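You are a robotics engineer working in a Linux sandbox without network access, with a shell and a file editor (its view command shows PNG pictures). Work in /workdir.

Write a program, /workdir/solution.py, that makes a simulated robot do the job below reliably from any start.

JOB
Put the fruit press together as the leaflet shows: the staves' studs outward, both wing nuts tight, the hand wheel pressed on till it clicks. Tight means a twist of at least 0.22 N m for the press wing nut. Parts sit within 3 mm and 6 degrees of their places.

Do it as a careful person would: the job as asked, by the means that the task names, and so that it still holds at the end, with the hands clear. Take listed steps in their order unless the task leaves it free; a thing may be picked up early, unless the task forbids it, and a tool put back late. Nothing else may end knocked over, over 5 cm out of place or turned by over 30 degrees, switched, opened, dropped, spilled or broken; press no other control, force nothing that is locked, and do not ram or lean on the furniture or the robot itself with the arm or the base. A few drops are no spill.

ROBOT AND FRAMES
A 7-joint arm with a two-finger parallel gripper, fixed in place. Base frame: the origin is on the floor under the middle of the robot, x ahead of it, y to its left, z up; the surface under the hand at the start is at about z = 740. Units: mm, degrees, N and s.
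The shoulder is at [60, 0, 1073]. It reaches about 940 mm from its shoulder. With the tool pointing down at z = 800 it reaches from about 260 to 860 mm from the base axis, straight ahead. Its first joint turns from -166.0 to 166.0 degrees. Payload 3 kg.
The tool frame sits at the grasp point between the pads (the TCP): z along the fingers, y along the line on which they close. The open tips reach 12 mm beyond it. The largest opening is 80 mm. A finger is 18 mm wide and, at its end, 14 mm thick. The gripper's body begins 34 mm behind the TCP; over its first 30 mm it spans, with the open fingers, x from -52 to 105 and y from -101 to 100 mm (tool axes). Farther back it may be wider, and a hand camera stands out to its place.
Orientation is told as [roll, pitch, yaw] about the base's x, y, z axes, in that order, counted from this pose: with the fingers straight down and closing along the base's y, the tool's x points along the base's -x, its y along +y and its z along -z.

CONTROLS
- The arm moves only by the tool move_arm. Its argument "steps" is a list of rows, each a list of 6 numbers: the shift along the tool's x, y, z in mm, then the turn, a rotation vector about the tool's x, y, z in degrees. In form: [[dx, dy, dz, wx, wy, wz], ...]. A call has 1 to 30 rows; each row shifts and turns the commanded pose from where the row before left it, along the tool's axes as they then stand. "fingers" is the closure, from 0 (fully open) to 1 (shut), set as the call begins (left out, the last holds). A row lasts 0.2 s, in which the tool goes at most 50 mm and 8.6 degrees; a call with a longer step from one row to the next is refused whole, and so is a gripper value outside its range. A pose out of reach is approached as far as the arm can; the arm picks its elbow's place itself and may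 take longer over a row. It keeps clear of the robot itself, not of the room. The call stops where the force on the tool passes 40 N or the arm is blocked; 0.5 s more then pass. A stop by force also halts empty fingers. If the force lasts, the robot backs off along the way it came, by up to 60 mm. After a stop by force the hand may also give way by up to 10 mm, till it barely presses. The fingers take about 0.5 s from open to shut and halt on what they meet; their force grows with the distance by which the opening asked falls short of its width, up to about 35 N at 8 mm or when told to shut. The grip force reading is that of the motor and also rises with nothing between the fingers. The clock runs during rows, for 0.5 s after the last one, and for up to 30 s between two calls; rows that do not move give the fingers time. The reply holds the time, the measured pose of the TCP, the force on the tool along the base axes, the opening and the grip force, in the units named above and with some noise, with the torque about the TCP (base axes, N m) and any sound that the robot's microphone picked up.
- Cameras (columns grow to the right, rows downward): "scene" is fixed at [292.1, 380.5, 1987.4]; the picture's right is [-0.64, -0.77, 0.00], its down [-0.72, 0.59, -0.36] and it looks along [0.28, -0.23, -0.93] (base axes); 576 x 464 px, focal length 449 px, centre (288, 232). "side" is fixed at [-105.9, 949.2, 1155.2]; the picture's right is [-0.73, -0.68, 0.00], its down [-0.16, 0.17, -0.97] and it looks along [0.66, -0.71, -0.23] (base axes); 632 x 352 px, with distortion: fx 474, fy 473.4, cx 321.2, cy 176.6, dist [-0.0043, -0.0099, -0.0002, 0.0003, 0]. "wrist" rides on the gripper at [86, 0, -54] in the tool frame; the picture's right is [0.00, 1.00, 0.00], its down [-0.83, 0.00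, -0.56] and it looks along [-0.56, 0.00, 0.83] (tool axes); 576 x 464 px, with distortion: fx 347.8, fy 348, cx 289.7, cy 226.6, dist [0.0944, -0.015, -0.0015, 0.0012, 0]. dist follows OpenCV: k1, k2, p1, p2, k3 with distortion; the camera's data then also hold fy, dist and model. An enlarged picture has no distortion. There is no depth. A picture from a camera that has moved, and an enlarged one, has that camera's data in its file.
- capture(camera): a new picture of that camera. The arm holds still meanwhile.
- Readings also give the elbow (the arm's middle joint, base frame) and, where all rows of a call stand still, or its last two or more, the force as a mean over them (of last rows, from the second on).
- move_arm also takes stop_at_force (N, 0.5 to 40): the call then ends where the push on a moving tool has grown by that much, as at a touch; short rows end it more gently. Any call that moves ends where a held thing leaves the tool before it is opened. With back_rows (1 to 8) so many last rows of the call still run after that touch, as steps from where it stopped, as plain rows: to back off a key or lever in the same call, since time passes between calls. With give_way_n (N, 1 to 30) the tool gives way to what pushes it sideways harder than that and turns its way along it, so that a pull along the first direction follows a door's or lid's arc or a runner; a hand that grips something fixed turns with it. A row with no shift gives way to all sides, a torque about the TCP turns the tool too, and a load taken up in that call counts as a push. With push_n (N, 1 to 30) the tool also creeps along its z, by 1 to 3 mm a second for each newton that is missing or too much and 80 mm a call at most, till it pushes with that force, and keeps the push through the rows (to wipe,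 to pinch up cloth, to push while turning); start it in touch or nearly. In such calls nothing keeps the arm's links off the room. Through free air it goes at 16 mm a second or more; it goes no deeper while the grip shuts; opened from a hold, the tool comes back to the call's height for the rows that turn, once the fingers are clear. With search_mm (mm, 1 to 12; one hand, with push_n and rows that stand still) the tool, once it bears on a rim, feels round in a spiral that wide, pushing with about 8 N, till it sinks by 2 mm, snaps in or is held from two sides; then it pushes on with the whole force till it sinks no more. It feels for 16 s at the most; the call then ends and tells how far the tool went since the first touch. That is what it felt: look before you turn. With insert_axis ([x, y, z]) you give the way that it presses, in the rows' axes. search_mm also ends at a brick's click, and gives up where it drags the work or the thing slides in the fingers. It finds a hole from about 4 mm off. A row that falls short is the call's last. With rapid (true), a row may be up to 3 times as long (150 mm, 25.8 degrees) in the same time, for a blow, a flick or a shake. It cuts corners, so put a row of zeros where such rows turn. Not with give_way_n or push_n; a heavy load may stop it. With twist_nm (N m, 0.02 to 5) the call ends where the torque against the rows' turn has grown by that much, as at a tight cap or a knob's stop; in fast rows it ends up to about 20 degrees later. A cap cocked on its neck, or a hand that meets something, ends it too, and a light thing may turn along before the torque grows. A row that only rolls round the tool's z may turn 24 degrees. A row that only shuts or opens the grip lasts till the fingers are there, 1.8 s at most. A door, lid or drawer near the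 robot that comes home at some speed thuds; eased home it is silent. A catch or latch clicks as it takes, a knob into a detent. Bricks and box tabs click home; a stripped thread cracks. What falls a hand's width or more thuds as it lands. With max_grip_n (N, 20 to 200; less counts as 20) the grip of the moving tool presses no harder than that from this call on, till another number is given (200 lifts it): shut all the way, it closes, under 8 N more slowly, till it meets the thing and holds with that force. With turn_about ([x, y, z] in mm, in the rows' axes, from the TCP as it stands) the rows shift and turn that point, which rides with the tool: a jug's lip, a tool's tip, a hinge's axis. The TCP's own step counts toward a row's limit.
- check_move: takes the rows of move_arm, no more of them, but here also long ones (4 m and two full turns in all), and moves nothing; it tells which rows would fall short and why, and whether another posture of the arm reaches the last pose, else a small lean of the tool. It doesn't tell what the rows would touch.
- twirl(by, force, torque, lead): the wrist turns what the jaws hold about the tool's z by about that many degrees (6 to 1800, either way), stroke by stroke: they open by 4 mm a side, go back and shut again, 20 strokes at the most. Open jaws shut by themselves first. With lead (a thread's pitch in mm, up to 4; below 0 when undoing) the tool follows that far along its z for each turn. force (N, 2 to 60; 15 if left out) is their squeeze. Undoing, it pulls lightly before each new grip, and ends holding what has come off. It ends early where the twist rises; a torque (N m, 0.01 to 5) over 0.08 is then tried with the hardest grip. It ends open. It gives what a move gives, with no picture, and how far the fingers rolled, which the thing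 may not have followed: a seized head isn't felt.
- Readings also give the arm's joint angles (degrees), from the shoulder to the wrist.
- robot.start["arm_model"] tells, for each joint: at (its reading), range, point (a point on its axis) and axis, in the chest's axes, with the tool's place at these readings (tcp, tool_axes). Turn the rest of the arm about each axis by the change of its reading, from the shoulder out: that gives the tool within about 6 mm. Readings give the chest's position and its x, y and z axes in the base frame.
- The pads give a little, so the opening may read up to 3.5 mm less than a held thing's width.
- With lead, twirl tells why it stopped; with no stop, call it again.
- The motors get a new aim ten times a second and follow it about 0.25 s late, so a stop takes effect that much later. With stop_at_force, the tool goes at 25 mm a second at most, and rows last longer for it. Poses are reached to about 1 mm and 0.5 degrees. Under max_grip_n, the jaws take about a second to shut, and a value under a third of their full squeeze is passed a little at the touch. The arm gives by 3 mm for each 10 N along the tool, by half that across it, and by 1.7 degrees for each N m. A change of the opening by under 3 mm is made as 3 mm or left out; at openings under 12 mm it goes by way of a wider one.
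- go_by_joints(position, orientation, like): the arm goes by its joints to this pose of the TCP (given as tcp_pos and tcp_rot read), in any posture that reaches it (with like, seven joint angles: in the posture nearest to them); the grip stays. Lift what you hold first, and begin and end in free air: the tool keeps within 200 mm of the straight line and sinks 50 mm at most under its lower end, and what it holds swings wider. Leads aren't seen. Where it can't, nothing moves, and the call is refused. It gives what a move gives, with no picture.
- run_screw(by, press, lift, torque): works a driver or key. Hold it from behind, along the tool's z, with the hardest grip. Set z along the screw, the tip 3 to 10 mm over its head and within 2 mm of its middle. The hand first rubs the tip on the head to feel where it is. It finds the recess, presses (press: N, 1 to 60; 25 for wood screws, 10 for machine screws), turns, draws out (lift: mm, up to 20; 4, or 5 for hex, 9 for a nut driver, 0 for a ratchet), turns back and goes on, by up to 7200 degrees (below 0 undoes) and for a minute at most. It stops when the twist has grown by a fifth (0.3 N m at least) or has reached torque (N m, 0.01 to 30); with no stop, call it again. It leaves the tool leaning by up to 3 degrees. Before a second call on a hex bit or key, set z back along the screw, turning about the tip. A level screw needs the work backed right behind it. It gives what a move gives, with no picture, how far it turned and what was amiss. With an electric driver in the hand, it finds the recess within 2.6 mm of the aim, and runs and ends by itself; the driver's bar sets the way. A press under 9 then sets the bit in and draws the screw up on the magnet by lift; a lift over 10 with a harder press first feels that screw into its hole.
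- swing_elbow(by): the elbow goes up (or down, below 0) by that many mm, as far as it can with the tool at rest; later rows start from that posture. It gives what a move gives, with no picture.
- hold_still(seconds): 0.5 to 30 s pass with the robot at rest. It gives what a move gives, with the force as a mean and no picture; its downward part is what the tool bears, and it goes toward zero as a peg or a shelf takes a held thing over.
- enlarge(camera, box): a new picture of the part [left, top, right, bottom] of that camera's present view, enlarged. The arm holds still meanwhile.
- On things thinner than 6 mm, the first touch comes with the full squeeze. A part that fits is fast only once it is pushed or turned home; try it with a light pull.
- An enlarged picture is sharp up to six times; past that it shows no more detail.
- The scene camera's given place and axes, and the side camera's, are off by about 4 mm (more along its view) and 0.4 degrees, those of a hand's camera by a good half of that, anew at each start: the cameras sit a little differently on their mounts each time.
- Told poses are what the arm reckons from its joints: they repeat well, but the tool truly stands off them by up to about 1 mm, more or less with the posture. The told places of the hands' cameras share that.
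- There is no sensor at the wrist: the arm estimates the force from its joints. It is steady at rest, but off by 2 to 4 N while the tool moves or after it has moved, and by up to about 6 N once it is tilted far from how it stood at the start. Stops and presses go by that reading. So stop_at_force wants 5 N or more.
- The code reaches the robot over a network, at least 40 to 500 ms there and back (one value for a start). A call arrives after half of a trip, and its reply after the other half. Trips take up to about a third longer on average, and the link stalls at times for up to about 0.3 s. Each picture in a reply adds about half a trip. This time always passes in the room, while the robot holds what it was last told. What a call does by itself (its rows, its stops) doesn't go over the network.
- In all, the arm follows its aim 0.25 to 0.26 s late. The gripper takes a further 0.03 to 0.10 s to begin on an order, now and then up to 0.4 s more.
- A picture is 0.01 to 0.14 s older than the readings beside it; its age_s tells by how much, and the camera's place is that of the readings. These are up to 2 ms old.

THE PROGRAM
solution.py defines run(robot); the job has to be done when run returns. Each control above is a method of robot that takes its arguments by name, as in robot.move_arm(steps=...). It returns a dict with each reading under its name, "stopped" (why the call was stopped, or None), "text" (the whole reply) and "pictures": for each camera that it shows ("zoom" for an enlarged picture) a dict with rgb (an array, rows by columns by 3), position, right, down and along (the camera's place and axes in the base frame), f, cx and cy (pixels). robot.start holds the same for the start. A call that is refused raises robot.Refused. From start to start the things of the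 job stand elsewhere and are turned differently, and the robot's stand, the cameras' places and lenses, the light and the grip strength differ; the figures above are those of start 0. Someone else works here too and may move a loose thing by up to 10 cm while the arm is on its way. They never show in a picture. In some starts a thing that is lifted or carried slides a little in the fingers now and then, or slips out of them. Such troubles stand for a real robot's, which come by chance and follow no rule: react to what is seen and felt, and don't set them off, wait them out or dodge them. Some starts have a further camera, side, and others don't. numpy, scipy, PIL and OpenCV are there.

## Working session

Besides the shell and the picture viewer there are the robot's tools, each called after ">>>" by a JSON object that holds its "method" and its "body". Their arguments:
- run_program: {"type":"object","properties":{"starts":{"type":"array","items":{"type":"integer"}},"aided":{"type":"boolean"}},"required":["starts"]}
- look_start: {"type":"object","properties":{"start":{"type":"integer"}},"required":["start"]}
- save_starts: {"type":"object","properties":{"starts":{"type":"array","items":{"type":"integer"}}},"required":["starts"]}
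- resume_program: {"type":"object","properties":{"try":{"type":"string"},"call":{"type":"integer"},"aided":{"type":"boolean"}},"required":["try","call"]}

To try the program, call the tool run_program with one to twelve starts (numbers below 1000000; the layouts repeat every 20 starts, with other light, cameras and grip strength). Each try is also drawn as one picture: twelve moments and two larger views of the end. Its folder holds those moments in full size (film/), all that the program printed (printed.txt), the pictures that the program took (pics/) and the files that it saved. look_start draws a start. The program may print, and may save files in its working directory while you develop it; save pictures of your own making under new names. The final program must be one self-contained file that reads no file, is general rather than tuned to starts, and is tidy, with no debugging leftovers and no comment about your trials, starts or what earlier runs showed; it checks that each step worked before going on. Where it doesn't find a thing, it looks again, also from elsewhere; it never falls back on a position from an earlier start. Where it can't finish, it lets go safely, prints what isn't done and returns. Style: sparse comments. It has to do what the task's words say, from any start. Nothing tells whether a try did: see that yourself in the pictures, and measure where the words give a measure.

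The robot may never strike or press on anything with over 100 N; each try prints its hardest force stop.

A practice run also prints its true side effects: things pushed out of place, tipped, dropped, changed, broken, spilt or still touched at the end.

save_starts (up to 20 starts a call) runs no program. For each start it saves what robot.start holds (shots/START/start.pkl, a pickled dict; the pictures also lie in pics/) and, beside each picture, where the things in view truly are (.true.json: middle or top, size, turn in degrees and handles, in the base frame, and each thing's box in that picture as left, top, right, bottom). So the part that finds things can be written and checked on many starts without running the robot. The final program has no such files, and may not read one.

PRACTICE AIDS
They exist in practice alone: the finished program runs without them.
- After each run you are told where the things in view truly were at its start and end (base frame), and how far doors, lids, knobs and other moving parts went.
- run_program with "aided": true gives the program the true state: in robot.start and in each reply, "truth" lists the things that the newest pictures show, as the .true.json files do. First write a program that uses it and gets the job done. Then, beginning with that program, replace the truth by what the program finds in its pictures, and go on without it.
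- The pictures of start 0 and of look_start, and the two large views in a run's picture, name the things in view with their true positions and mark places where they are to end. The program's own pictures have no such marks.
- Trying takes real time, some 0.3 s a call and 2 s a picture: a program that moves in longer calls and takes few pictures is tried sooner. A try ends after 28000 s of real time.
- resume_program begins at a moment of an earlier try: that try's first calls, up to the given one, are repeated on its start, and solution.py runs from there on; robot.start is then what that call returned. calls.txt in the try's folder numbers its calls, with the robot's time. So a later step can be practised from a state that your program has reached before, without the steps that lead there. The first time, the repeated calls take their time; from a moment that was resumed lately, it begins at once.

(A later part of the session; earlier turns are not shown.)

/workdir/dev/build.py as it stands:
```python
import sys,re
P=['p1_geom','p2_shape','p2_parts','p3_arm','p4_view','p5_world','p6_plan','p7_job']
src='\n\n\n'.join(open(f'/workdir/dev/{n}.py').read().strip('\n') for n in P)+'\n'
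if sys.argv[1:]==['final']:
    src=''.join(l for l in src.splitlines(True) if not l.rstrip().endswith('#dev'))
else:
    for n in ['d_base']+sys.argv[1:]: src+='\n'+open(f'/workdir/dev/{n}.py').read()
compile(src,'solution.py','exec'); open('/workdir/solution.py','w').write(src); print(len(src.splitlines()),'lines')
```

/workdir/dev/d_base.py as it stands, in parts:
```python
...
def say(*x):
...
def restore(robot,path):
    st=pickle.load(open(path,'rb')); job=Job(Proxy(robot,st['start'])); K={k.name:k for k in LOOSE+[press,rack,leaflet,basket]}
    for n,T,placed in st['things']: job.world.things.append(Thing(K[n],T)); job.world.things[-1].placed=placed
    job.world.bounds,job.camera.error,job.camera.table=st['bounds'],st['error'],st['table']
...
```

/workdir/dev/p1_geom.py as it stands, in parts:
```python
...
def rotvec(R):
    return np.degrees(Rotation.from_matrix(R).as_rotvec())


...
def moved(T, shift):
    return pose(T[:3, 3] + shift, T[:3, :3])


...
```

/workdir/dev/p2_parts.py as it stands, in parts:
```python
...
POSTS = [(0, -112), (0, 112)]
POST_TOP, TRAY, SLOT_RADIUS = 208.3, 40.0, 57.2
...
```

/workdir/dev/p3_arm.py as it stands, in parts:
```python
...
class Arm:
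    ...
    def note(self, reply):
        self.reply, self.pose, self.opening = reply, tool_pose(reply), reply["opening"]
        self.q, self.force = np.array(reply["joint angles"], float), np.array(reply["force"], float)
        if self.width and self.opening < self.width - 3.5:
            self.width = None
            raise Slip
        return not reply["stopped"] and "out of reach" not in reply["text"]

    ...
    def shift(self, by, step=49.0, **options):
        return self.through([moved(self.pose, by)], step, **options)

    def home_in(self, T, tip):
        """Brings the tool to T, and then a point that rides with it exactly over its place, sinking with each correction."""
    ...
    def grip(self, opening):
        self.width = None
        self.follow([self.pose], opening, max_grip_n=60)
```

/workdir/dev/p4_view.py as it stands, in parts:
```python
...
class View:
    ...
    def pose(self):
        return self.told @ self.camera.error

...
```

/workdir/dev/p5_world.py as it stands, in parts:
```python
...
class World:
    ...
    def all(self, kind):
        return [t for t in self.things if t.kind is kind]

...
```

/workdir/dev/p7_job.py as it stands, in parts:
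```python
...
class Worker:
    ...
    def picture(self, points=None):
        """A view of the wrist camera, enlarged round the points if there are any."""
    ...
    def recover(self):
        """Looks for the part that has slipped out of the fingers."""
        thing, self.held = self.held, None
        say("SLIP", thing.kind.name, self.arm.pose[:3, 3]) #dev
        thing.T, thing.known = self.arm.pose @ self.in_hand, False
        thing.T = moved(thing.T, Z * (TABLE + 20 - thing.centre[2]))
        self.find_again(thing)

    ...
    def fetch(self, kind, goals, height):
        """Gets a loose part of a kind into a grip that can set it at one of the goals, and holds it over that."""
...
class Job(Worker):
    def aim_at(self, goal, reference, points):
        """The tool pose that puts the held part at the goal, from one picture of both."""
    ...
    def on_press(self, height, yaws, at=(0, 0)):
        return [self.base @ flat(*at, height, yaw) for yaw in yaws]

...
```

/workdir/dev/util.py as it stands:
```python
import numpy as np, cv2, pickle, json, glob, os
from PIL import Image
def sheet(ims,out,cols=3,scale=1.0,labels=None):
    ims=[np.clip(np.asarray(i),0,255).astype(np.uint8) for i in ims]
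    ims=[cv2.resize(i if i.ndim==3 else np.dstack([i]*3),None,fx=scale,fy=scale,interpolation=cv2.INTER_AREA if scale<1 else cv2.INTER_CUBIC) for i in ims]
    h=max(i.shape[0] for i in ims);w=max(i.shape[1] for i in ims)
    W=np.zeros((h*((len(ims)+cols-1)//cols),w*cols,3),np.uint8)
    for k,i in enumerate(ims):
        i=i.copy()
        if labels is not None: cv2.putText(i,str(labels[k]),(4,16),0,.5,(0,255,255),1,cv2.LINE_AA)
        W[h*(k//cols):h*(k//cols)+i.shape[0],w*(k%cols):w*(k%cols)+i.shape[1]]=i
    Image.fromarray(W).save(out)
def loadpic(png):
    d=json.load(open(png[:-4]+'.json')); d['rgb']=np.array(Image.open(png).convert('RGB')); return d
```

```bash
cd /workdir; cat dev/p7_job.py dev/d_base.py dev/d_b.py dev/lib.py dev/ed.py
```

```text
# ---------------------------------------------------------------- looking and handling

TABLE, ABOVE = 740.0, 45.0


class Worker:
    def __init__(self, robot):
        self.robot, self.arm, self.camera = robot, Arm(robot), Camera(robot.start)
        self.world = World(TABLE)
        self.planner = Planner(self.world, self.arm)
        self.held = self.in_hand = None

    @property
    def base(self):
        return self.world.all(press)[0].T

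    def picture(self, points=None):
        """A view of the wrist camera, enlarged round the points if there are any."""
        plain = self.camera.plain
        if points is not None:
            plain.told = self.arm.pose @ self.camera.mount
            uv = plain.project(points)[0]
            half = plain.size / 2 * np.clip((np.ptp(uv, axis=0) + 50) / plain.size, 0.25, 1).max()
            middle = np.clip((uv.min(0) + uv.max(0)) / 2, half, plain.size - half)
        if points is None or half[0] > 0.42 * plain.size[0]:
            reply = self.robot.capture(camera="wrist")
        else:
            reply = self.robot.enlarge(camera="wrist", box=[int(v) for v in (*(middle - half), *(middle + half))])
        return View(self.camera, self.arm.opening, reply["pictures"].get("zoom") or reply["pictures"]["wrist"])

    def go(self, T, q, opening=None):
        arm = self.arm
        riders = finger_points(arm.opening, opening or arm.opening)[::3]
        if self.held:
            riders = np.vstack([riders, apply(self.in_hand, self.held.shape.cloud[::1 + len(self.held.shape.cloud) // 400])])
        across, q_top, down = self.planner.route(T, q, riders, Relief(self.world, self.held))
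        there = arm.through(across[1:])
        astray = norm(np.subtract(*arm.kin.balls(np.array([arm.q, q_top]))))[:3].max()
        if not there or astray > 25: say("go", len(across), len(down), there, astray, arm.q - q_top, arm.reply["stopped"]) #dev
        if not there and arm.reply["stopped"] and norm(arm.force) > 15:
            raise Trouble("the arm met something")
        if not there or astray > 25:
            arm.jump(down[0], q_top)
        if len(down) > 1 or opening is not None:
            arm.through(down[1:] + [T] * max(0, 3 - len(down)), opening=opening)
        if gap(arm.pose, T)[0] > 8:
            raise Trouble("the arm didn't get there")

    def sweep(self, azimuth, height, turned):
        """Views of the whole table, from a near and a far row."""
        views, kin = [], self.arm.kin
        stations = [(a, 380, 520, 0) for a in (-42, -14, 14, 42)] + [(a, 650, 690, 180) for a in (36, 12, -12, -36)]
        if self.arm.pose[2, 3] < TABLE + 330:
            self.arm.through(self.planner.rise(self.arm.pose, self.arm.q, TABLE + 380)[0][1:])
        for angle, radius, seen, spin in stations:
            out, foot = toward(azimuth + angle + turned), kin.shoulder * (1, 1, 0) + Z * TABLE
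            tools = [aimed(foot + out * (radius - draw) + Z * height, foot + out * seen, heading(out) + spin) @ inv(self.camera.mount)
                     for draw in range(0, 200, 20)]
            q, ok = kin.posture(tools)
            if ok.any() and self.arm.jump(tools[ok.argmax()], q[ok.argmax()]):
                views.append(self.picture())
        return views

    def survey(self):
        """Finds the press and everything round it."""
        world, camera, views = self.world, self.camera, []
        ahead = np.array([*self.arm.pose[:2, 3], TABLE])
        score, T = search(PRESS, UPRIGHT, [camera.plain], ahead, 550, 1)[0]
        for azimuth in np.array((0, 60, -60)) + heading((T[:3, 3] if score > 0.3 else ahead) - self.arm.kin.shoulder):
            views = self.sweep(azimuth, 490, 0)
            camera.table = table_shade([v.rgb for v in views])
            world.seek(press, views, self.arm.kin.shoulder + toward(azimuth) * 600, 450)
            if world.things:
                break
        else:
            raise Trouble("the press wasn't found")
        base = world.things[0]
        base.T = fit(PRESS, base.T, views, (20, 20, 0.3, 0.1, 0.1, 10), (5, 4, 3, 2, 1.5, 1, 1), calibrate=True)[0]
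        for kind in (leaflet, basket):
            world.seek_backdrop(kind, views)
        for kind in [rack] + LOOSE:
            world.seek(kind, views, apply(base.T, X * -70), 700)
        say("survey", score, azimuth, [(t.kind.name, round(getattr(t, "q", 0), 2)) for t in world.things]) #dev
        world.bounds = ConvexHull([t.centre[:2] for t in world.things]).equations
        close = []
        for side in (90, 180, 270):
            self.go(*self.planner.viewpoint(base, 300, camera.mount, unit(toward(azimuth + side) + 1.2 * Z)))
            close.append(self.picture(apply(base.T, PRESS.hull.corners)))
        base.T, quality = fit(PRESS, base.T, views + close, (5, 5, 0.5, 0.1, 0.1, 2), (3, 2, 1.5, 1, 0.7), world.screens(base.centre, base), calibrate=True)
        say("press", quality, base.T[:3, 3], rotvec(base.T[:3, :3]), camera.error[:3, 3], rotvec(camera.error[:3, :3])) #dev
        for thing in world.things[1:]:
            if thing.kind not in (leaflet, basket):
                thing.T = fit(thing.shape, thing.T, views, thing.kind.doubt, (3, 1.5, 1), world.screens(thing.centre, thing))[0]
                world.settle(thing, thing.centre + Z)

    def search_all(self):
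        """Looks over the table again for whatever is missing."""
        for height, turned in ((470, 6), (430, -8), (500, 14)):
            missing = [kind for kind in LOOSE if len(self.world.all(kind)) < kind.count]
            if missing:
                views = self.sweep(heading(self.base[:3, 3] - self.arm.kin.shoulder), height, turned)
                for kind in missing:
                    self.world.seek(kind, views, apply(self.base, X * -70), 700)

    def find_again(self, thing):
        """Forgets a thing that isn't where it was and looks for it, first nearby."""
        say("LOST", thing.kind.name, thing.centre) #dev
        world, views = self.world, []
        for side in (Z, toward(heading(thing.centre) + 120) + 2 * Z, toward(heading(thing.centre) - 120) + 2 * Z):
            world.things.remove(thing) if thing in world.things else None
            self.go(*self.planner.viewpoint(thing, 340, self.camera.mount, side))
            views.append(self.picture())
            if len(views) > 1:
                world.seek(thing.kind, views, thing.centre, 220)
                if len(world.all(thing.kind)) == thing.kind.count:
                    return
        self.search_all()

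    def inspect(self, thing):
        """A good look at a thing from above; tells whether it is there."""
        tall = thing.centre[2] > TABLE + 45
        side = Z + 0.7 * tall * unit((self.arm.kin.shoulder - thing.centre) * (1, 1, 0))
        self.go(*self.planner.viewpoint(thing, 170 + 1.3 * thing.shape.radius, self.camera.mount, side))
        if self.world.refit(thing, self.picture(apply(thing.T, thing.shape.hull.corners))):
            return True
        self.find_again(thing)
        return False

    def lower(self, level, slow, force=7.0):
        """Straight down to a level, the last millimetres by feel; returns how far above it the tool stopped."""
        arm = self.arm
        if arm.pose[2, 3] > level + slow + 5:
            arm.shift(Z * (level + slow - arm.pose[2, 3]), 30)
        arm.shift(Z * (level - arm.pose[2, 3]), 2.5, stop_at_force=force)
        say("lower", arm.pose[2, 3] - level, arm.force, bool(arm.reply["stopped"])) #dev
        return arm.pose[2, 3] - level

    def take(self, thing, move):
        """Grips a thing; tells whether it is held as planned."""
        arm, grip, before = self.arm, move.grip, thing.T
        self.go(moved(move.tool, Z * ABOVE), move.q, grip.opening)
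        if not self.world.refit(thing, self.picture(apply(thing.T, thing.shape.hull.corners))):
            self.find_again(thing)
            return False
        check(thing) #dev
        tool = self.planner.retake(thing, move, before)
        if tool is None:
            say("replan") #dev
            return False
        arm.through([moved(tool, Z * ABOVE), moved(tool, Z * 20)], step=15)
        arm.shift((tool - arm.pose)[:3, 3], 3, stop_at_force=7)
        say("down", (arm.pose - tool)[:3, 3], arm.force, bool(arm.reply["stopped"])) #dev
        if arm.pose[2, 3] < tool[2, 3] + 2.5:
            arm.grip(0)
            say("gripped", arm.opening, grip.width, arm.reply["gripper_force"], arm.force) #dev
            if -4 < arm.opening - grip.width < 1.5:
                seen = inv(arm.pose) @ thing.T
                spot = apply(grip.G, Z * 5)
                turned = pose(R=align(seen[:3, :3] @ grip.G[:3, 1], Y) @ seen[:3, :3])
                self.in_hand = moved(turned, apply(seen, spot) * (1, 0, 1) - apply(turned, spot))
                self.held, arm.width, thing.views = thing, arm.opening, []
                return True
            arm.grip(max(grip.opening, arm.opening + 6))
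        thing.failed.append(tool)
        arm.shift(Z * ABOVE)
        return False

    def recover(self):
        """Looks for the part that has slipped out of the fingers."""
        thing, self.held = self.held, None
        say("SLIP", thing.kind.name, self.arm.pose[:3, 3]) #dev
        thing.T, thing.known = self.arm.pose @ self.in_hand, False
        thing.T = moved(thing.T, Z * (TABLE + 20 - thing.centre[2]))
        self.find_again(thing)

    def see_held(self, view):
        """Measures how the part sits in the fingers."""
        thing = self.held
        T, quality = fit(thing.shape, view.tool @ self.in_hand, [view], (3, 0.5, 3, 1.5, 5, 1.5), (5, 3, 1.5, 0.8, 0.5), frame=view.tool)
        d = inv(view.tool) @ T @ inv(self.in_hand) #dev
        say("in hand", thing.kind.name, "%.2f" % quality, d[:3, 3], rotvec(d[:3, :3])) #dev
        if quality > 0.25:
            self.in_hand = inv(view.tool) @ T
        thing.T = view.tool @ self.in_hand
        check(thing) #dev
        return quality > 0.25

    def let_go(self, opening):
        thing, self.held = self.held, None
        thing.T = self.arm.pose @ self.in_hand
        self.arm.grip(opening)
        self.arm.shift(Z * ABOVE, step=20)

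    def carry(self, thing, move, height):
        """Takes a thing and brings it to a height over its goal."""
        say("MOVE", thing.kind.name, thing.centre, "cost %.1f" % move.cost, "w", move.grip.width, "G", move.grip.G[:3, 3], move.grip.G[:3, 2], "z", move.tool[:3, 2], "->", move.goal[:3, 3], move.goal[:3, 2]) #dev
        if not self.take(thing, move):
            return False
        self.arm.through([moved(self.arm.pose, by) for by in (Z * 2, Z * 2 + move.way_out, Z * 25 + move.way_out)], step=15)
        self.go(moved(move.goal @ move.grip.G, Z * height), move.goal_q)
        return True

    def relay(self, thing, move):
        """Sets a thing down at a free place."""
        if self.carry(thing, move, 20):
            self.see_held(self.picture(apply(self.arm.pose @ self.in_hand, thing.shape.hull.corners)))
            tool = move.goal @ inv(self.in_hand)
            self.arm.through([moved(tool, Z * 20), moved(tool, Z * 4)], step=20)
            self.lower(tool[2, 3] - 2, 6, 5)
            self.let_go(move.grip.opening)
            if thing.T[2, 2] > 0.85:
                thing.T = flat(*thing.T[:2, 3], TABLE, heading(thing.T[:, 0]))
            thing.known = thing.kind is not nut

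    def drag(self, thing, move):
        arm = self.arm
        say("DRAG", thing.kind.name, thing.centre, move.cost, move.way_out, move.tool[:3, 2], bool(move.grip)) #dev
        if move.grip:
            if not self.take(thing, move):
                return
            arm.shift(move.way_out + Z, 5, stop_at_force=18)
            self.let_go(move.grip.opening)
        else:
            self.go(moved(move.tool, Z * ABOVE), move.q, 0)
            self.lower(move.tool[2, 3] - 6, 14, 5)
            start = arm.pose
            arm.shift(Z * -2.5)
            say("pressed", arm.force) #dev
            arm.shift(move.way_out, 5, stop_at_force=22)
            say("dragged", arm.pose[:3, 3] - start[:3, 3], arm.force) #dev
            thing.T = moved(thing.T, (arm.pose - start)[:3, 3] * (1, 1, 0))
            arm.shift(Z * ABOVE)
        thing.views, thing.known = [], False

    def fetch(self, kind, goals, height):
        """Gets a loose part of a kind into a grip that can set it at one of the goals, and holds it over that."""
        for _ in range(14):
            loose = [t for t in self.world.all(kind) if not t.placed]
            if not loose:
                self.search_all()
                if all(t.placed for t in self.world.all(kind)):
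                    break
                continue
            thing = min(loose, key=lambda t: self.planner.effort(t, goals))
            if not thing.views and not thing.known and not self.inspect(thing):
                continue
            if thing.views: check(thing) #dev
            moves = self.planner.takes(thing)
            if move := self.planner.bring(thing, [m for m in moves if m.grip.final], goals, hover=height):
                if self.carry(thing, move, height):
                    return move
            elif move := self.planner.relay(thing, moves):
                self.relay(thing, move)
            elif move := self.planner.drag(thing, moves):
                self.drag(thing, move)
            else:
                raise Trouble(f"the {kind.name} can't be taken")
        raise Trouble(f"no {kind.name} could be taken")


# ---------------------------------------------------------------- the job

class Job(Worker):
    def aim_at(self, goal, reference, points):
        """The tool pose that puts the held part at the goal, from one picture of both."""
        view = self.picture(points)
        self.see_held(view)
        others = self.world.screens(reference.centre, reference)
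        T, quality = fit(reference.shape, reference.T, [view], (1, 1, 0.5, 0.05, 0.05, 0.3), (2, 1, 0.6, 0.4), others, frame=pose(goal[:3, 3]))
        seen = T @ inv(reference.T) @ goal if quality > 0.2 else goal
        say("target", reference.kind.name, "%.2f" % quality, seen[:3, 3] - goal[:3, 3], rotvec(seen[:3, :3] @ goal[:3, :3].T)) #dev
        self.last_view = view #dev
        return seen @ inv(self.in_hand)

    def insert(self, kind, goals, engage, reference, clear=6.0):
        """Sets a part onto its place, which it enters engage mm before it is home."""
        arm = self.arm
        move = self.fetch(kind, goals, engage + clear)
        thing, goal = self.held, move.goal
        corners = thing.shape.hull.corners
        low = apply(moved(goal, Z * engage), corners * (1, 1, 0.3))
        for offset in [(0, 0, 0), (0, 0, 0), X, -X, Y, -Y]:
            tool = moved(self.aim_at(goal, reference, np.vstack([low, apply(reference.T, reference.shape.hull.corners)]) if kind is stave else None), offset)
            arm.home_in(moved(tool, Z * (engage + 1.5)), self.in_hand[:3, 3])
            left = self.lower(tool[2, 3] - 1, engage + 10, 8) - 1
            if left < 3:
                break
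            arm.through([moved(tool, Z * (engage + clear))], step=15)
        else:
            raise Trouble(f"the {kind.name} doesn't go in")
        self.let_go(move.grip.opening)
        say("PLACED", kind.name, thing.T[:3, 3] - goal[:3, 3]) #dev
        thing.T, thing.placed = goal, True
        checkpoint(self) #dev
        return thing

    def on_press(self, height, yaws, at=(0, 0)):
        return [self.base @ flat(*at, height, yaw) for yaw in yaws]

    def assemble(self):
        base = self.world.all(press)[0]
        holder = self.insert(ring, self.on_press(TRAY, range(0, 360, 45)), 10.4, base)
        for angle in (22.5, -22.5, 67.5, -67.5, 112.5, -112.5, 157.5, -157.5):
            self.insert(stave, [self.base @ flat(0, 0, TRAY + 4, angle - 90) @ pose(Y * SLOT_RADIUS)], 18, holder)


def run(robot):
    job = Job(robot)
    try:
        job.survey()
        job.assemble()
    except Trouble as trouble:
        print("Not done:", trouble)

# ---- dev
import time, pickle, traceback, os
np.set_printoptions(precision=1, suppress=True, linewidth=200)
class Dev: out=None; t0=time.time(); calls=0; clock=0; truth=[]; npic=0; ck=0
def say(*x):
    if Dev.out: print('%.0f c%d p%d'%(Dev.clock,Dev.calls,Dev.npic),*['%.2f'%v if isinstance(v,float) else v for v in x],file=Dev.out,flush=True)
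def check(thing):
    c=[t for t in Dev.truth if t['name'].endswith(thing.kind.name)]
    if c:
        t=min(c,key=lambda t:norm(t['centre']-thing.centre))
        say('   truth',thing.kind.name,'err',thing.centre-t['centre'],'tilt %.1f/%s'%(angle_between(thing.T[:3,2],Z),t['tilt']),'yaw %.1f'%wrap(heading(thing.T[:3,0])+180-t['yaw']))
def checkpoint(job):
    Dev.ck+=1
    st=dict(things=[(t.kind.name,t.T,t.placed) for t in job.world.things],bounds=job.world.bounds,error=job.camera.error,table=job.camera.table,start=Dev.start,calls=Dev.calls)
    pickle.dump(st,open('ck%d.pkl'%Dev.calls,'wb')); say('CHECKPOINT',Dev.calls)
class Proxy:
    def __init__(s,r,start=None): s.r=r; s.start=start or r.start; s.Refused=r.Refused; Dev.start={k:(v if k!='pictures' else {'wrist':v['wrist']}) for k,v in s.start.items()}
    def __getattr__(s,n):
        f=getattr(s.r,n)
        def g(**k):
            d=f(**k); Dev.calls+=1; Dev.clock=d.get('clock',Dev.clock)
            if d.get('pictures'): Dev.npic+=1; t=d.get('truth',[]); Dev.truth=t['things'] if isinstance(t,dict) else t
            extra=[l for l in d['text'].split('\n') if l.split(':')[0] not in ('clock','tcp_pos','tcp_rot','force','wrist_torque','opening','gripper_force','joint angles','elbow','chest position','chest axes','mean force','truth',"joints allow a turn about the tool's z of") and not d.get('pictures')]
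            extra=[l for l in extra if 'changed by as much as was asked' not in l]
            if extra: say('   TEXT',n,' / '.join(extra)[:260])
            return d
        return g
def restore(robot,path):
    st=pickle.load(open(path,'rb')); job=Job(Proxy(robot,st['start'])); K={k.name:k for k in LOOSE+[press,rack,leaflet,basket]}
    for n,T,placed in st['things']: job.world.things.append(Thing(K[n],T)); job.world.things[-1].placed=placed
    job.world.bounds,job.camera.error,job.camera.table=st['bounds'],st['error'],st['table']
    job.arm.note(robot.start); Dev.calls=st['calls']; return job
_run=run
def run(robot):
    Dev.out=open('log.txt','w'); Dev.t0=time.time()
    try: main(robot)
    except Exception: say('EXC',traceback.format_exc()); print('EXC',traceback.format_exc()[-300:])
    say('END',time.time()-Dev.t0)
def main(robot): _run(Proxy(robot))
def main(robot):
    job=restore(robot,'/workdir/runs/011_start0/ck120.pkl'); arm=job.arm; robot=job.robot
    base=job.world.all(press)[0]
    for t in job.world.things:
        if t.placed: t.T=moved(t.T,Z*2.3)
    goals=job.on_press(POST_TOP,range(0,360,15),POSTS[0])
    while True:
        try: move=job.fetch(nut,goals,6); break
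        except Slip: job.recover()
    thing=job.held
    tool=job.aim_at(move.goal,base,None)
    arm.home_in(moved(tool,Z*1),job.in_hand[:3,3])
    def P(n): say(n,arm.pose[:3,3]-tool[:3,3],'F',arm.force,'T %.3f'%arm.reply['wrist_torque'][2],arm.opening,'q7',arm.q[6],bool(arm.reply['stopped']))
    arm.shift(Z*-18,1.5,stop_at_force=5); P('touch')
    T0=arm.pose; level=job.base[2,3]+192.7+15.5+12
    def stroke(a,step,wait,opening,dz,**k):
        n=int(np.ceil(abs(a)/step)); return arm.note(robot.move_arm(steps=[[0]*6]*wait+[[0,0,float(dz/n),0,0,float(a/n)]]*n,fingers=1-opening/80,**k))
    arm.width=None
    first=float(np.clip(100-arm.q[6],0,180)); stroke(first,22.5,0,0,1.0); P('first %d'%first)
    for k in range(20):
        stroke(-180,22.5,2,54,0); arm.shift(Z*(level-arm.pose[2,3])) if abs(level-arm.pose[2,3])>1 else 0
        ok=stroke(180,22.5 if k<8 else 7,3,0,0.6,twist_nm=0.2); P('turn')
        if not ok: break
    arm.note(robot.hold_still(seconds=0.6)); P('still'); R0=arm.pose
    stroke(-3,3,0,0,0); P('ease')
    stroke(0.01,0.01,3,54,0); P('open'); stroke(-180,22.5,0,54,0) if arm.q[6]>0 else None; P('back'); stroke(0.01,0.01,3,0,0); P('shut'); R0=arm.pose
    for k in range(30):
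        stroke(2 if k<12 else 5,2.5,0,0,0); P('a=%.1f'%rotvec(R0[:3,:3].T@arm.pose[:3,:3])[2])
        if 'heard' in arm.reply['text'] and k>3: break
    arm.grip(56); job.picture(); arm.shift(Z*50)
import sys,time; sys.path.insert(0,'/workdir/dev')
from util import *
def say(*a): pass
def check(*a): pass
PARTS=['p1_geom','p2_shape','p2_parts','p3_arm','p4_view','p5_world','p6_plan','p7_job']
for _n in PARTS:
    _f=f'/workdir/dev/{_n}.py'
    if os.path.exists(_f): exec(compile(open(_f).read(),_f,'exec'))
np.set_printoptions(precision=2,suppress=True,linewidth=170)
STARTS=[0,2,5,8,9,10,11,13,14,16,18,19]
def data(s): return pickle.load(open(f'/workdir/runs/008_start{s}/data.pkl','rb'))
def draw(view,items,k=1,col=(0,255,0),img=None):
    img=np.ascontiguousarray(np.clip(view.rgb,0,255).astype(np.uint8)) if img is None else img
    if k!=1: img=cv2.resize(img,None,fx=k,fy=k,interpolation=cv2.INTER_CUBIC)
    for sh,T in items:
        uv=view.outline(sh,T,[(a,b) for a,b in items if b is not T])[1]
        for u in (uv+.5)*k-.5: cv2.circle(img,tuple(int(round(c*16)) for c in u),10,col,-1,cv2.LINE_AA,4)
    return img
def reading(T,opening=80):
    return dict(tcp_pos=T[:3,3],tcp_rot=Rotation.from_matrix(T[:3,:3]@DOWN).as_euler('xyz',degrees=True),opening=opening)
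def survey_views(d):
    cam=Camera(d['start']); V=[View(cam,80,p) for T,p in d['shots']]; cam.table=table_shade([v.rgb for v in V]); return cam,V
KS={k.name:k for k in LOOSE+[press,rack,leaflet,basket]}
class FakeRobot:
    def __init__(s,start): s.start=start
def offline(s):
    out=pickle.load(open('/tmp/worlds2.pkl','rb')); d=data(s)
    W=World(740.); W.things=[Thing(KS[n],T) for n,T in out[s][1]]
    W.bounds=ConvexHull([t.centre[:2] for t in W.things]).equations
    return W,Arm(FakeRobot(d['start']))
def edit(f,*pairs):
    p=f'/workdir/dev/{f}.py'; s=open(p).read()
    for a,b in pairs:
        if isinstance(a,tuple):
            i=s.index(a[0]); a=s[i:s.index(a[1],i) if a[1] else None]
        assert a in s,a
        s=s.replace(a,b)
    open(p,'w').write(s)
```

View /workdir/start0/pics/000_wrist.png

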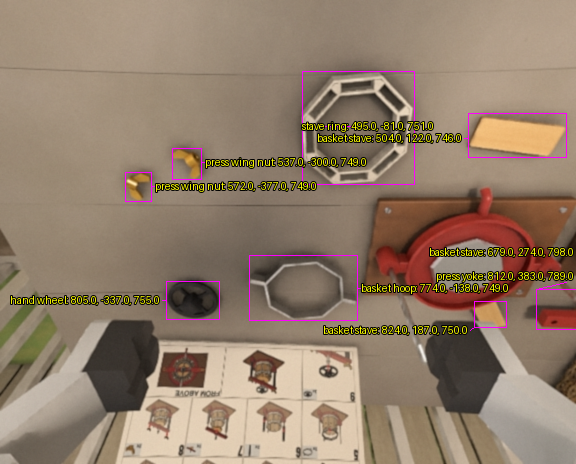

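```bash
cd /workdir; ls runs; ls runs/019_start0 runs/019_start0/* | head -60; cut -c1-200 runs/019_start0/log.txt | tail -40; ls /tmp/*.pkl /tmp/*.py; ls shots | head -30
```

```text
002_start0
003_start0
004_start0
005_start0
005_start5
005_start9
006_start0
006_start5
007_start0
008_start0
008_start10
008_start11
008_start13
008_start14
008_start16
008_start18
008_start19
008_start2
008_start5
008_start8
008_start9
009_start0
009_start18
010_start0
011_start0
012_start0
013_start0
014_start0
015_start0
016_start0
017_start0
018_start0
019_start0
runs/019_start0/calls.txt
runs/019_start0/film.png
runs/019_start0/log.txt
runs/019_start0/printed.txt
runs/019_start0/solution.py

runs/019_start0:
calls.txt
film
film.png
log.txt
pics
printed.txt
solution.py

runs/019_start0/film:
00_242s.png
01_255s.png
02_270s.png
03_270s.png
04_286s.png
05_302s.png
06_319s.png
07_336s.png
08_355s.png
09_355s.png
10_374s.png
11_381s.png

runs/019_start0/pics:
151_zoom.json
151_zoom.png
155_zoom.json
155_zoom.png
163_zoom.json
163_zoom.png
169_zoom.json
169_zoom.png
171_wrist.json
171_wrist.png
173_wrist.json
173_wrist.png
176_zoom.json
176_zoom.png
179_zoom.json
179_zoom.png
187_wrist.json
187_wrist.png
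241_wrist.json
241_wrist.png
322 c163 p9 turn [  1.2   1.1 -16.3] F [ 2.7  1.2 -1.6] T 0.140 42.70 q7 94.60 False
329 c166 p9 turn [  1.1   0.3 -15.1] F [ 2.   2.5 -1.9] T -0.070 42.70 q7 94.60 False
336 c168 p9    TEXT move_arm stopped in row 9: the torque grew by the amount asked; the commanded pose is now the measured one
336 c168 p9 turn [  1.3   0.1 -15.3] F [-1.4  0.6 -1.7] T 0.120 42.70 q7 23.10 True
337 c169 p9 still [  1.3   0.1 -15.3] F [-2.1  1.  -2.2] T 0.100 42.70 q7 23.10 False
338 c170 p9 ease [  1.3   0.1 -15.3] F [-1.5  1.1 -3.4] T -0.030 42.70 q7 20.50 False
340 c171 p9 open [  1.3   0.1 -15.3] F [-1.6  1.1 -3.3] T 0.010 53.50 q7 20.50 False
342 c172 p9 back [  0.8   0.8 -15.9] F [-1.6  1.1 -2.4] T 0.030 53.50 q7 -152.00 False
344 c173 p9 shut [  0.8   0.3 -15.5] F [-0.7  2.6 -2.3] T 0.080 42.70 q7 -151.80 False
345 c174 p9 a=1.8 [  0.8   0.3 -15.5] F [-1.7  1.8 -2.2] T 0.040 42.70 q7 -150.00 False
346 c175 p9 a=3.7 [  0.8   0.3 -15.5] F [-3.3  2.6 -2.2] T 0.060 42.70 q7 -148.10 False
347 c176 p9 a=6.0 [  0.8   0.3 -15.6] F [-2.9  2.5 -1.3] T 0.170 42.70 q7 -146.00 False
348 c177 p9 a=7.7 [  0.8   0.4 -15.5] F [-2.1  1.9 -0.3] T 0.110 42.70 q7 -144.40 False
349 c178 p9 a=10.1 [  0.8   0.4 -15.5] F [-0.6  0.4 -1.6] T 0.140 42.70 q7 -142.20 False
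350 c179 p9 a=11.9 [  0.8   0.3 -15.6] F [ 0.5  0.2 -3.4] T 0.100 42.70 q7 -140.50 False
351 c180 p9 a=13.7 [  0.8   0.3 -15.6] F [ 0.8  1.4 -3.1] T 0.170 42.70 q7 -138.80 False
352 c181 p9 a=16.0 [  0.8   0.3 -15.6] F [-1.7  0.7 -1.1] T 0.150 42.70 q7 -136.60 False
353 c182 p9 a=17.8 [  0.9   0.3 -15.6] F [-0.9  2.2 -0.1] T 0.140 42.70 q7 -134.90 False
354 c183 p9 a=19.9 [  0.9   0.3 -15.6] F [-1.6  2.3  0.7] T 0.120 42.70 q7 -132.90 False
355 c184 p9 a=21.9 [  0.9   0.3 -15.6] F [-3.   2.1 -0.3] T 0.040 42.70 q7 -131.00 False
356 c185 p9 a=23.7 [  0.9   0.3 -15.6] F [-2.5  2.1 -1.4] T 0.030 42.70 q7 -129.10 False
357 c186 p9 a=28.8 [  0.9   0.3 -15.6] F [-2.7  1.6 -1.2] T 0.090 42.70 q7 -124.20 False
358 c187 p9 a=34.0 [  0.9   0.3 -15.6] F [-3.6  0.6 -0.9] T 0.040 42.70 q7 -119.50 False
359 c188 p9 a=38.9 [  0.9   0.3 -15.6] F [-1.3 -0.6 -0.2] T 0.200 42.70 q7 -114.70 False
360 c189 p9 a=43.9 [  0.9   0.4 -15.7] F [-1.   1.2 -2.3] T 0.160 42.70 q7 -109.90 False
361 c190 p9 a=48.8 [  0.8   0.4 -15.7] F [-1.4  0.1 -2.7] T 0.150 42.70 q7 -105.10 False
362 c191 p9 a=53.8 [  0.9   0.4 -15.7] F [-3.2  0.3 -2.4] T 0.070 42.70 q7 -100.50 False
364 c192 p9 a=58.9 [  0.9   0.4 -15.7] F [-3.1  2.2 -1.7] T 0.080 42.70 q7 -95.70 False
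365 c193 p9 a=63.9 [  0.9   0.4 -15.7] F [-2.8  1.1 -2.5] T -0.030 42.70 q7 -90.90 False
366 c194 p9 a=68.9 [  0.9   0.4 -15.7] F [-1.5  0.2 -2.3] T 0.040 42.70 q7 -86.10 False
367 c195 p9 a=73.9 [  0.9   0.4 -15.7] F [-3.8  0.  -1.3] T -0.050 42.70 q7 -81.10 False
368 c196 p9 a=79.0 [  0.9   0.4 -15.8] F [-1.7 -0.4 -2.9] T 0.110 42.70 q7 -76.40 False
369 c197 p9 a=84.0 [  1.    0.4 -15.8] F [-2.1  1.3 -1.3] T 0.140 42.70 q7 -71.60 False
370 c198 p9 a=88.7 [  1.    0.4 -15.8] F [-4.1  0.9 -2.4] T -0.020 42.70 q7 -67.10 False
372 c199 p9 a=94.0 [  1.    0.4 -15.8] F [-3.1  1.9 -1.9] T 0.150 42.70 q7 -61.90 False
374 c200 p9 a=98.9 [  1.    0.4 -15.8] F [-2.3  2.  -4.1] T 0.030 42.50 q7 -57.40 False
375 c201 p9 a=103.8 [  1.    0.4 -15.7] F [-4.6  1.8 -4.3] T -0.030 42.50 q7 -52.50 False
376 c202 p9 a=108.9 [  1.    0.4 -15.7] F [-1.1  0.  -4.4] T -0.100 42.70 q7 -47.60 False
377 c203 p9 a=114.0 [  1.    0.3 -15.8] F [-4.5  0.5 -5. ] T 0.060 42.70 q7 -42.70 False
380 c206 p10 END 357.95
/tmp/F.pkl
/tmp/t.py
/tmp/t2.py
/tmp/t3.py
/tmp/t4.py
/tmp/t5.py
/tmp/t6.py
/tmp/t7.py
/tmp/worlds.pkl
/tmp/worlds2.pkl
0
1
10
11
12
13
14
15
16
17
18
19
2
3
4
5
6
7
8
9
```

```bash
cd /workdir; cat runs/019_start0/printed.txt | cut -c1-400 | head -30; cat > dev/d_b.py <<'EOF'
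def main(robot):
    job=restore(robot,'/workdir/runs/011_start0/ck120.pkl'); arm=job.arm; robot=job.robot
    base=job.world.all(press)[0]
    for t in job.world.things:
        if t.placed: t.T=moved(t.T,Z*2.3)
    goals=job.on_press(POST_TOP,range(0,360,15),POSTS[0])
    while True:
        try: move=job.fetch(nut,goals,6); break
        except Slip: job.recover()
    thing=job.held
    tool=job.aim_at(move.goal,base,None)
    arm.home_in(moved(tool,Z*1),job.in_hand[:3,3])
    def P(n): say(n,arm.pose[:3,3]-tool[:3,3],'F',arm.force,'T %.3f'%arm.reply['wrist_torque'][2],arm.opening,'q7',arm.q[6],bool(arm.reply['stopped']))
    arm.shift(Z*-18,1.5,stop_at_force=5); P('touch')
    T0=arm.pose; level=job.base[2,3]+192.7+15.5+12
    def stroke(a,step,wait,opening,dz,**k):
        n=int(np.ceil(abs(a)/step)); return arm.note(robot.move_arm(steps=[[0]*6]*wait+[[0,0,float(dz/n),0,0,float(a/n)]]*n,fingers=1-opening/80,**k))
    arm.width=None
    first=float(np.clip(100-arm.q[6],0,180)); stroke(first,22.5,0,0,1.0); P('first %d'%first)
    for k in range(20):
        stroke(-180,22.5,2,54,0); arm.shift(Z*(level-arm.pose[2,3])) if abs(level-arm.pose[2,3])>1 else 0
        ok=stroke(180,22.5 if k<8 else 7,3,0,0.6,twist_nm=0.4); P('turn %d'%k)
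        if not ok: break
    arm.note(robot.hold_still(seconds=0.6)); P('still'); R0=arm.pose
    for k in range(6): arm.note(robot.hold_still(seconds=0.5)); P('still')
    stroke(-3,3,0,0,0); P('ease')
    stroke(0.01,0.01,3,54,0); P('open'); stroke(-180,22.5,0,54,0) if arm.q[6]>0 else None; P('back'); stroke(0.01,0.01,3,0,0); P('shut'); R0=arm.pose
    for k in range(30):
        stroke(2 if k<12 else 5,2.5,0,0,0); P('a=%.1f'%rotvec(R0[:3,:3].T@arm.pose[:3,:3])[2])
        if 'heard' in arm.reply['text'] and k>3: break
    arm.grip(56); job.picture(); arm.shift(Z*50)
EOF
python3 dev/build.py d_b
```

```text
1535 lines
```

>>> {"method": "resume_program", "body": {"try": "011_start0", "call": 120, "aided": true}}

```text
start 0: the program ran to its end; ended at 475 s after 115 calls; force stops 0; side effects: none; picture: runs/020_start0/film.png
truly, at the start (base frame, mm): stave ring middle [495.0, -81.0, 751.0], turned 162.0 degrees; basket stave middle [549.0, 504.0, 750.0], turned 173.0 degrees; basket stave middle [685.0, 609.0, 746.0], turned -154.0 degrees; basket stave middle [585.0, 426.0, 770.0], turned 102.0 degrees; basket stave middle [527.0, 342.0, 749.0], turned -59.0 degrees; basket stave middle [679.0, 274.0, 798.0], turned 30.0 degrees; basket stave middle [824.0, 187.0, 750.0], turned -58.0 degrees; basket stave middle [504.0, 122.0, 746.0], turned 173.0 degrees; basket stave middle [428.0, 316.0, 746.0], turned -25.0 degrees; basket hoop middle [774.0, -138.0, 749.0], turned 165.0 degrees; press yoke middle [812.0, 383.0, 789.0], turned -91.0 degrees; post sleeve middle [715.0, 435.0, 810.0], turned -90.0 degrees; post sleeve middle [715.0, 335.0, 810.0], turned -90.0 degrees; press wing nut middle [572.0, -377.0, 749.0], turned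 149.0 degrees; press wing nut middle [537.0, -300.0, 749.0], turned 32.0 degrees; hand wheel middle [805.0, -337.0, 755.0], turned 32.0 degrees
truly, at the end (base frame, mm): stave ring middle [495.0, -81.0, 751.0], turned 162.0 degrees; basket stave middle [549.0, 504.0, 750.0], turned 173.0 degrees; basket stave middle [685.0, 609.0, 746.0], turned -154.0 degrees; basket stave middle [585.0, 426.0, 770.0], turned 102.0 degrees; basket stave middle [527.0, 342.0, 749.0], turned -59.0 degrees; basket stave middle [679.0, 274.0, 798.0], turned 30.0 degrees; basket stave middle [824.0, 187.0, 750.0], turned -58.0 degrees; basket stave middle [504.0, 122.0, 746.0], turned 173.0 degrees; basket stave middle [428.0, 316.0, 746.0], turned -25.0 degrees; basket hoop middle [774.0, -138.0, 749.0], turned 165.0 degrees; press yoke middle [690.0, 101.0, 940.0], turned -90.0 degrees; post sleeve middle [690.0, -11.0, 855.0], turned -111.0 degrees; post sleeve middle [689.0, 213.0, 855.0], turned -127.0 degrees; press wing nut middle [572.0, -377.0, 749.0], turned 149.0 degrees; press wing nut middle [690.0, -12.0, 945.0], turned -15.0 degrees; hand wheel middle [805.0, -337.0, 755.0], turned 32.0 degrees
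```

```bash
cd /workdir; cut -c1-200 runs/020_start0/log.txt | tail -75; cat runs/020_start0/printed.txt | cut -c1-400 | head
```

```text
270 c133 p3    truth wing nut err [0.7 0.8 0.6] tilt 20.8/23 yaw -179.6
274 c135 p3 lower 1.52 [-1.6  1.2 -2.4] True
280 c139 p4 refit wing nut 0.08 [-0.9 -1.9  0. ] 17.79
280 c139 p4 LOST wing nut [ 529.  -243.8  752.4]
288 c145 p7 refit wing nut 0.81 [-0.7  0.1  0.2] 0.47
288 c145 p7    truth wing nut err [-1.5 -0.9  0.4] tilt 0.1/0 yaw 179.6
288 c145 p7 MOVE wing nut [ 519.5 -247.9  752.4] cost 4.7 w 43 G [ 0.   0.  25.5] [ 0.  0. -1.] z [-0. -0. -1.] -> [689.9 -12.6 948.2] [0. 0. 1.]
293 c148 p8 refit wing nut 0.86 [1.  0.2 0.1] 0.26
293 c148 p8    truth wing nut err [-0.8 -0.7  0.4] tilt 0.2/0 yaw 179.6
297 c150 p8 down [-0.3  0.   0.1] [-3.1  0.2 -0.8] False
299 c151 p8 gripped 42.70 43 35.20 [-3.2  0.3 -0.8]
307 c155 p9 in hand wing nut 0.79 [-1.  -0.6  0.8] [0.4 0.4 0.4]
307 c155 p9    truth wing nut err [-0.2 -1.2 -0.1] tilt 1.0/1 yaw 179.7
307 c155 p9 target press 0.66 [0.1 0.3 0.1] [0. 0. 0.]
308 c156 p9 home [-0.1 -0.9 -1.8] 0.34
309 c157 p9 home [-0.2  0.7 -0.8] 0.34
312 c159 p9 touch [ 0.2 -0.2 -6.7] F [-0.4  0.6 -2.5] T 0.140 42.70 q7 -45.40 True
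314 c160 p9 first 145 [ 0.7  0.7 -6.8] F [ 1.4  3.3 -1.1] T 0.060 42.70 q7 94.00 False
322 c163 p9 turn 0 [  1.3   1.1 -15.3] F [3.4 1.8 0.7] T 0.150 42.70 q7 94.60 False
328 c165 p9 turn 1 [  1.2   0.8 -15.8] F [ 2.5 -0.5 -2.1] T -0.010 42.70 q7 94.20 False
336 c168 p9 turn 2 [  1.5   1.  -16. ] F [ 4.3  1.1 -1.5] T 0.010 42.70 q7 94.10 False
344 c171 p9 turn 3 [  1.4   0.9 -15.3] F [ 2.8 -0.2 -1.1] T 0.180 42.70 q7 94.20 False
350 c173 p9 turn 4 [  1.2   1.3 -15.3] F [ 5.3  3.1 -0.3] T 0.150 42.70 q7 94.40 False
358 c176 p9 turn 5 [  1.4   0.9 -15.4] F [ 3.9  1.6 -1.3] T 0.070 42.70 q7 94.20 False
365 c178 p9 turn 6 [  1.3   0.8 -15.9] F [ 3.   1.6 -1.9] T -0.020 42.70 q7 94.40 False
372 c181 p9 turn 7 [  1.4   0.9 -16. ] F [ 4.3  1.3 -1.4] T 0.050 42.70 q7 94.20 False
387 c184 p9 turn 8 [  1.2   0.7 -15.2] F [ 2.3 -1.1 -2.8] T 0.080 42.70 q7 93.90 False
398 c186 p9 turn 9 [  1.3   1.1 -15. ] F [ 6.5 -0.1 -0.9] T 0.200 42.70 q7 93.80 False
408 c188 p9 turn 10 [  1.4   0.9 -15.5] F [ 5.2  1.2 -0.7] T 0.150 42.70 q7 93.90 False
419 c190 p9 turn 11 [  1.1   0.8 -15.1] F [ 1.9  0.3 -1.9] T 0.230 42.70 q7 93.40 False
424 c192 p9    TEXT move_arm stopped in row 6: the torque grew by the amount asked; the commanded pose is now the measured one
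424 c192 p9 turn 12 [  1.2   0.5 -14.7] F [-2.8  0.4 -0.3] T 0.010 42.70 q7 -74.40 True
426 c193 p9 still [  1.2   0.5 -14.9] F [-1.5  0.5 -1.4] T 0.060 42.70 q7 -74.50 False
427 c194 p9 still [  1.2   0.4 -15.1] F [-4.6  1.1 -0.9] T 0.170 42.70 q7 -74.60 False
428 c195 p9 still [  1.2   0.4 -15.2] F [-3.6  1.1 -2. ] T 0.090 42.70 q7 -74.60 False
429 c196 p9 still [  1.3   0.4 -15.6] F [-3.   0.7 -1.9] T 0.150 42.70 q7 -74.60 False
431 c197 p9 still [  1.3   0.4 -15.7] F [ 0.3  0.8 -1.9] T 0.060 42.70 q7 -74.60 False
432 c198 p9 still [  1.3   0.4 -15.8] F [-3.5  0.6 -1.8] T 0.160 42.70 q7 -74.60 False
433 c199 p9 still [  1.3   0.4 -15.8] F [ 0.7  0.7 -1.9] T -0.060 42.70 q7 -74.60 False
434 c200 p9 ease [  1.3   0.3 -15.8] F [-0.4 -0.1 -2.1] T -0.220 42.70 q7 -76.80 False
436 c201 p9 open [  1.2   0.2 -14.7] F [-2.3 -0.2 -2.2] T -0.010 53.80 q7 -77.40 False
436 c201 p9 back [  1.2   0.2 -14.7] F [-2.3 -0.2 -2.2] T -0.010 53.80 q7 -77.40 False
438 c202 p9 shut [  1.2   0.2 -14.8] F [-0.3 -0.3 -2.1] T 0.000 42.70 q7 -77.40 False
438 c203 p9 a=1.5 [  1.2   0.2 -14.9] F [-2.7  0.3 -3.3] T 0.300 42.70 q7 -75.90 False
440 c204 p9 a=3.3 [  1.2   0.2 -15. ] F [-2.8  1.1 -1.4] T 0.400 42.70 q7 -74.20 False
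440 c205 p9 a=5.5 [  1.2   0.2 -15.1] F [-3.2 -0.2 -1.4] T 0.370 42.70 q7 -72.00 False
441 c206 p9 a=7.1 [  1.2   0.2 -15.2] F [-3.9 -0.1 -1.6] T 0.520 42.70 q7 -70.40 False
443 c207 p9 a=9.6 [  1.2   0.3 -15.3] F [-3.8  1.1 -1.7] T 0.420 42.70 q7 -68.10 False
444 c208 p9 a=11.0 [  1.    0.  -15.3] F [ 0.5  1.  -1.9] T 0.510 42.70 q7 -66.70 False
445 c209 p9 a=13.3 [  1.1   0.1 -15.3] F [-2.1  0.7 -1.4] T 0.350 42.70 q7 -64.60 False
446 c210 p9 a=15.4 [  1.1   0.3 -15.2] F [-2.3  0.5 -2.3] T 0.250 42.70 q7 -62.50 False
447 c211 p9 a=17.4 [  0.8  -0.2 -15.2] F [-0.7  1.  -1.8] T 0.200 42.50 q7 -60.70 False
448 c212 p9 a=19.8 [  0.9  -0.5 -15.2] F [-1.5 -0.2 -2.3] T 0.260 42.50 q7 -58.40 False
449 c213 p9 a=21.6 [  0.9  -0.5 -15.1] F [-0.9  1.  -2.8] T 0.120 42.20 q7 -56.50 False
450 c214 p9 a=23.6 [  0.8  -0.5 -15.1] F [-1.9  0.3 -2.9] T 0.120 42.00 q7 -54.60 False
451 c215 p9 a=29.0 [  0.8  -0.3 -15. ] F [-2.8  0.5 -1.3] T 0.050 41.00 q7 -49.40 False
452 c216 p9 a=34.3 [ -0.1  -2.  -13.2] F [-6.1 -3.5 -2.1] T 0.110 3.60 q7 -44.40 False
454 c217 p9 a=39.2 [ -0.2  -2.1 -13.2] F [-6.6 -1.5 -3.1] T 0.050 3.40 q7 -39.90 False
455 c218 p9 a=44.0 [ -0.1  -2.2 -13.3] F [-5.1 -1.7 -1.3] T -0.030 3.40 q7 -35.30 False
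456 c219 p9 a=49.2 [ -0.5  -2.  -13.3] F [-6.3 -2.4 -2.4] T -0.010 3.40 q7 -30.40 False
458 c220 p9    TEXT move_arm stopped in row 2: the held thing left the tool; the commanded pose is now the measured one
458 c220 p9 a=54.1 [  1.   -0.2 -13.1] F [-0.2  0.7 -2.3] T -0.100 0.00 q7 -25.70 True
459 c221 p9 a=59.0 [  0.9  -0.3 -13.2] F [-1.8 -0.1  1.3] T 0.080 0.00 q7 -20.90 False
461 c222 p9 a=64.0 [  1.   -0.4 -13.2] F [-2.9  1.2  1.8] T 0.060 0.00 q7 -16.10 False
462 c223 p9 a=68.9 [  1.1  -0.4 -13.2] F [-1.6  0.1  1.4] T 0.090 0.00 q7 -11.60 False
463 c224 p9 a=74.2 [  1.1  -0.6 -13.2] F [-1.2  1.9  0.7] T 0.110 0.00 q7 -6.50 False
464 c225 p9 a=79.2 [  0.9  -0.5 -13.2] F [-2.4  0.7  1.1] T 0.140 0.00 q7 -1.60 False
465 c226 p9 a=83.8 [  1.1  -0.7 -13.2] F [-1.3  0.1  3. ] T -0.010 0.00 q7 2.80 False
466 c227 p9 a=89.0 [  1.2  -0.8 -13.3] F [-2.  -2.7  2.4] T -0.070 0.00 q7 7.60 False
467 c228 p9 a=94.3 [  1.1  -0.7 -13.3] F [-1.4 -2.3  1.7] T 0.070 0.00 q7 12.90 False
469 c229 p9 a=99.2 [  1.   -0.6 -13.3] F [-0.8 -2.7  1.6] T 0.090 0.00 q7 17.60 False
470 c230 p9 a=103.9 [  1.   -0.6 -13.3] F [-1.4 -1.6  1.2] T 0.240 0.00 q7 22.10 False
471 c231 p9 a=108.6 [  1.   -0.4 -13.3] F [-4.8 -1.3  1.8] T 0.280 0.00 q7 26.80 False
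472 c232 p9 a=113.5 [  0.9  -0.4 -13.3] F [-2.1  0.5 -1.3] T 0.300 0.00 q7 31.50 False
475 c235 p10 END 523.43
```

```bash
cd /workdir; grep -n "" runs/020_start0/calls.txt | sed -n '185,196p' | cut -c1-160; ls runs/020_start0/pics; python3 - <<'EOF'
import json,glob
f=sorted(glob.glob('/workdir/runs/020_start0/pics/*.json'))[-1]
print(f, open(f).read()[:600])
import pickle
t=json.load(open(glob.glob('/workdir/shots/0/pics/*wrist.true.json')[0]))
print(json.dumps(t)[:1500])
EOF
```

```text
185:185 390.2 s move_arm
186:186 397.7 s move_arm
187:187 401.2 s move_arm
188:188 408.0 s move_arm
189:189 411.4 s move_arm
190:190 418.9 s move_arm
191:191 422.3 s move_arm
192:192 424.3 s move_arm
193:193 425.6 s hold_still
194:194 426.9 s hold_still
195:195 428.1 s hold_still
196:196 429.4 s hold_still
151_zoom.json
151_zoom.png
155_zoom.json
155_zoom.png
163_zoom.json
163_zoom.png
169_zoom.json
169_zoom.png
171_wrist.json
171_wrist.png
174_wrist.json
174_wrist.png
176_zoom.json
176_zoom.png
179_zoom.json
179_zoom.png
187_wrist.json
187_wrist.png
274_wrist.json
274_wrist.png
/workdir/runs/020_start0/pics/274_wrist.json {"position": [619.1, 36.2, 1017.0], "right": [0.5825, 0.8127, 0.0172], "down": [0.6694, -0.4916, 0.5571], "along": [0.4612, -0.313, -0.8303], "f": 347.8, "cx": 289.7, "cy": 226.6, "fy": 348.0, "dist": [0.0944, -0.015, -0.0015, 0.0012, 0], "model": "radial", "age_s": 0.032}
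{"time_s": 0.0, "things": [{"name": "stave ring", "centre": [495.0, -81.0, 751.0], "size": [142.0, 142.0, 22.0], "yaw": 162.0, "tilt": 0, "foot_top_z": [740.0, 762.0], "box": [302, 71, 414, 184]}, {"name": "basket stave", "centre": [549.0, 504.0, 750.0], "size": [36.0, 14.0, 100.0], "yaw": 173.0, "tilt": 90, "foot_top_z": [743.0, 757.0]}, {"name": "basket stave", "centre": [685.0, 609.0, 746.0], "size": [36.0, 14.0, 100.0], "yaw": -154.0, "tilt": 86, "foot_top_z": [735.0, 756.0]}, {"name": "basket stave", "centre": [585.0, 426.0, 770.0], "size": [36.0, 14.0, 100.0], "yaw": 102.0, "tilt": 90, "foot_top_z": [763.0, 777.0]}, {"name": "basket stave", "centre": [527.0, 342.0, 749.0], "size": [36.0, 14.0, 100.0], "yaw": -59.0, "tilt": 94, "foot_top_z": [738.0, 760.0]}, {"name": "basket stave", "centre": [679.0, 274.0, 798.0], "size": [36.0, 14.0, 100.0], "yaw": 30.0, "tilt": 0, "foot_top_z": [748.0, 848.0], "box": [576, 237, 596, 270]}, {"name": "basket stave", "centre": [824.0, 187.0, 750.0], "size": [36.0, 14.0, 100.0], "yaw": -58.0, "tilt": 82, "foot_top_z": [735.0, 765.0], "box": [474, 301, 506, 327]}, {"name": "basket stave", "centre": [504.0, 122.0, 746.0], "size": [36.0, 14.0, 100.0], "yaw": 173.0, "tilt": 86, "foot_top_z": [735.0, 756.0], "box": [468, 113, 566, 157]}, {"name": "basket stave", "centre": [428.0, 316.0, 746.0], "size": [36.0, 14.0, 100.0], "yaw": -25.0, "tilt": 86, "foot_top_z": [735.0, 756.0]}, {"name": "basket hoop", "centre": [774.0, -138.0, 749.0], "size":
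```

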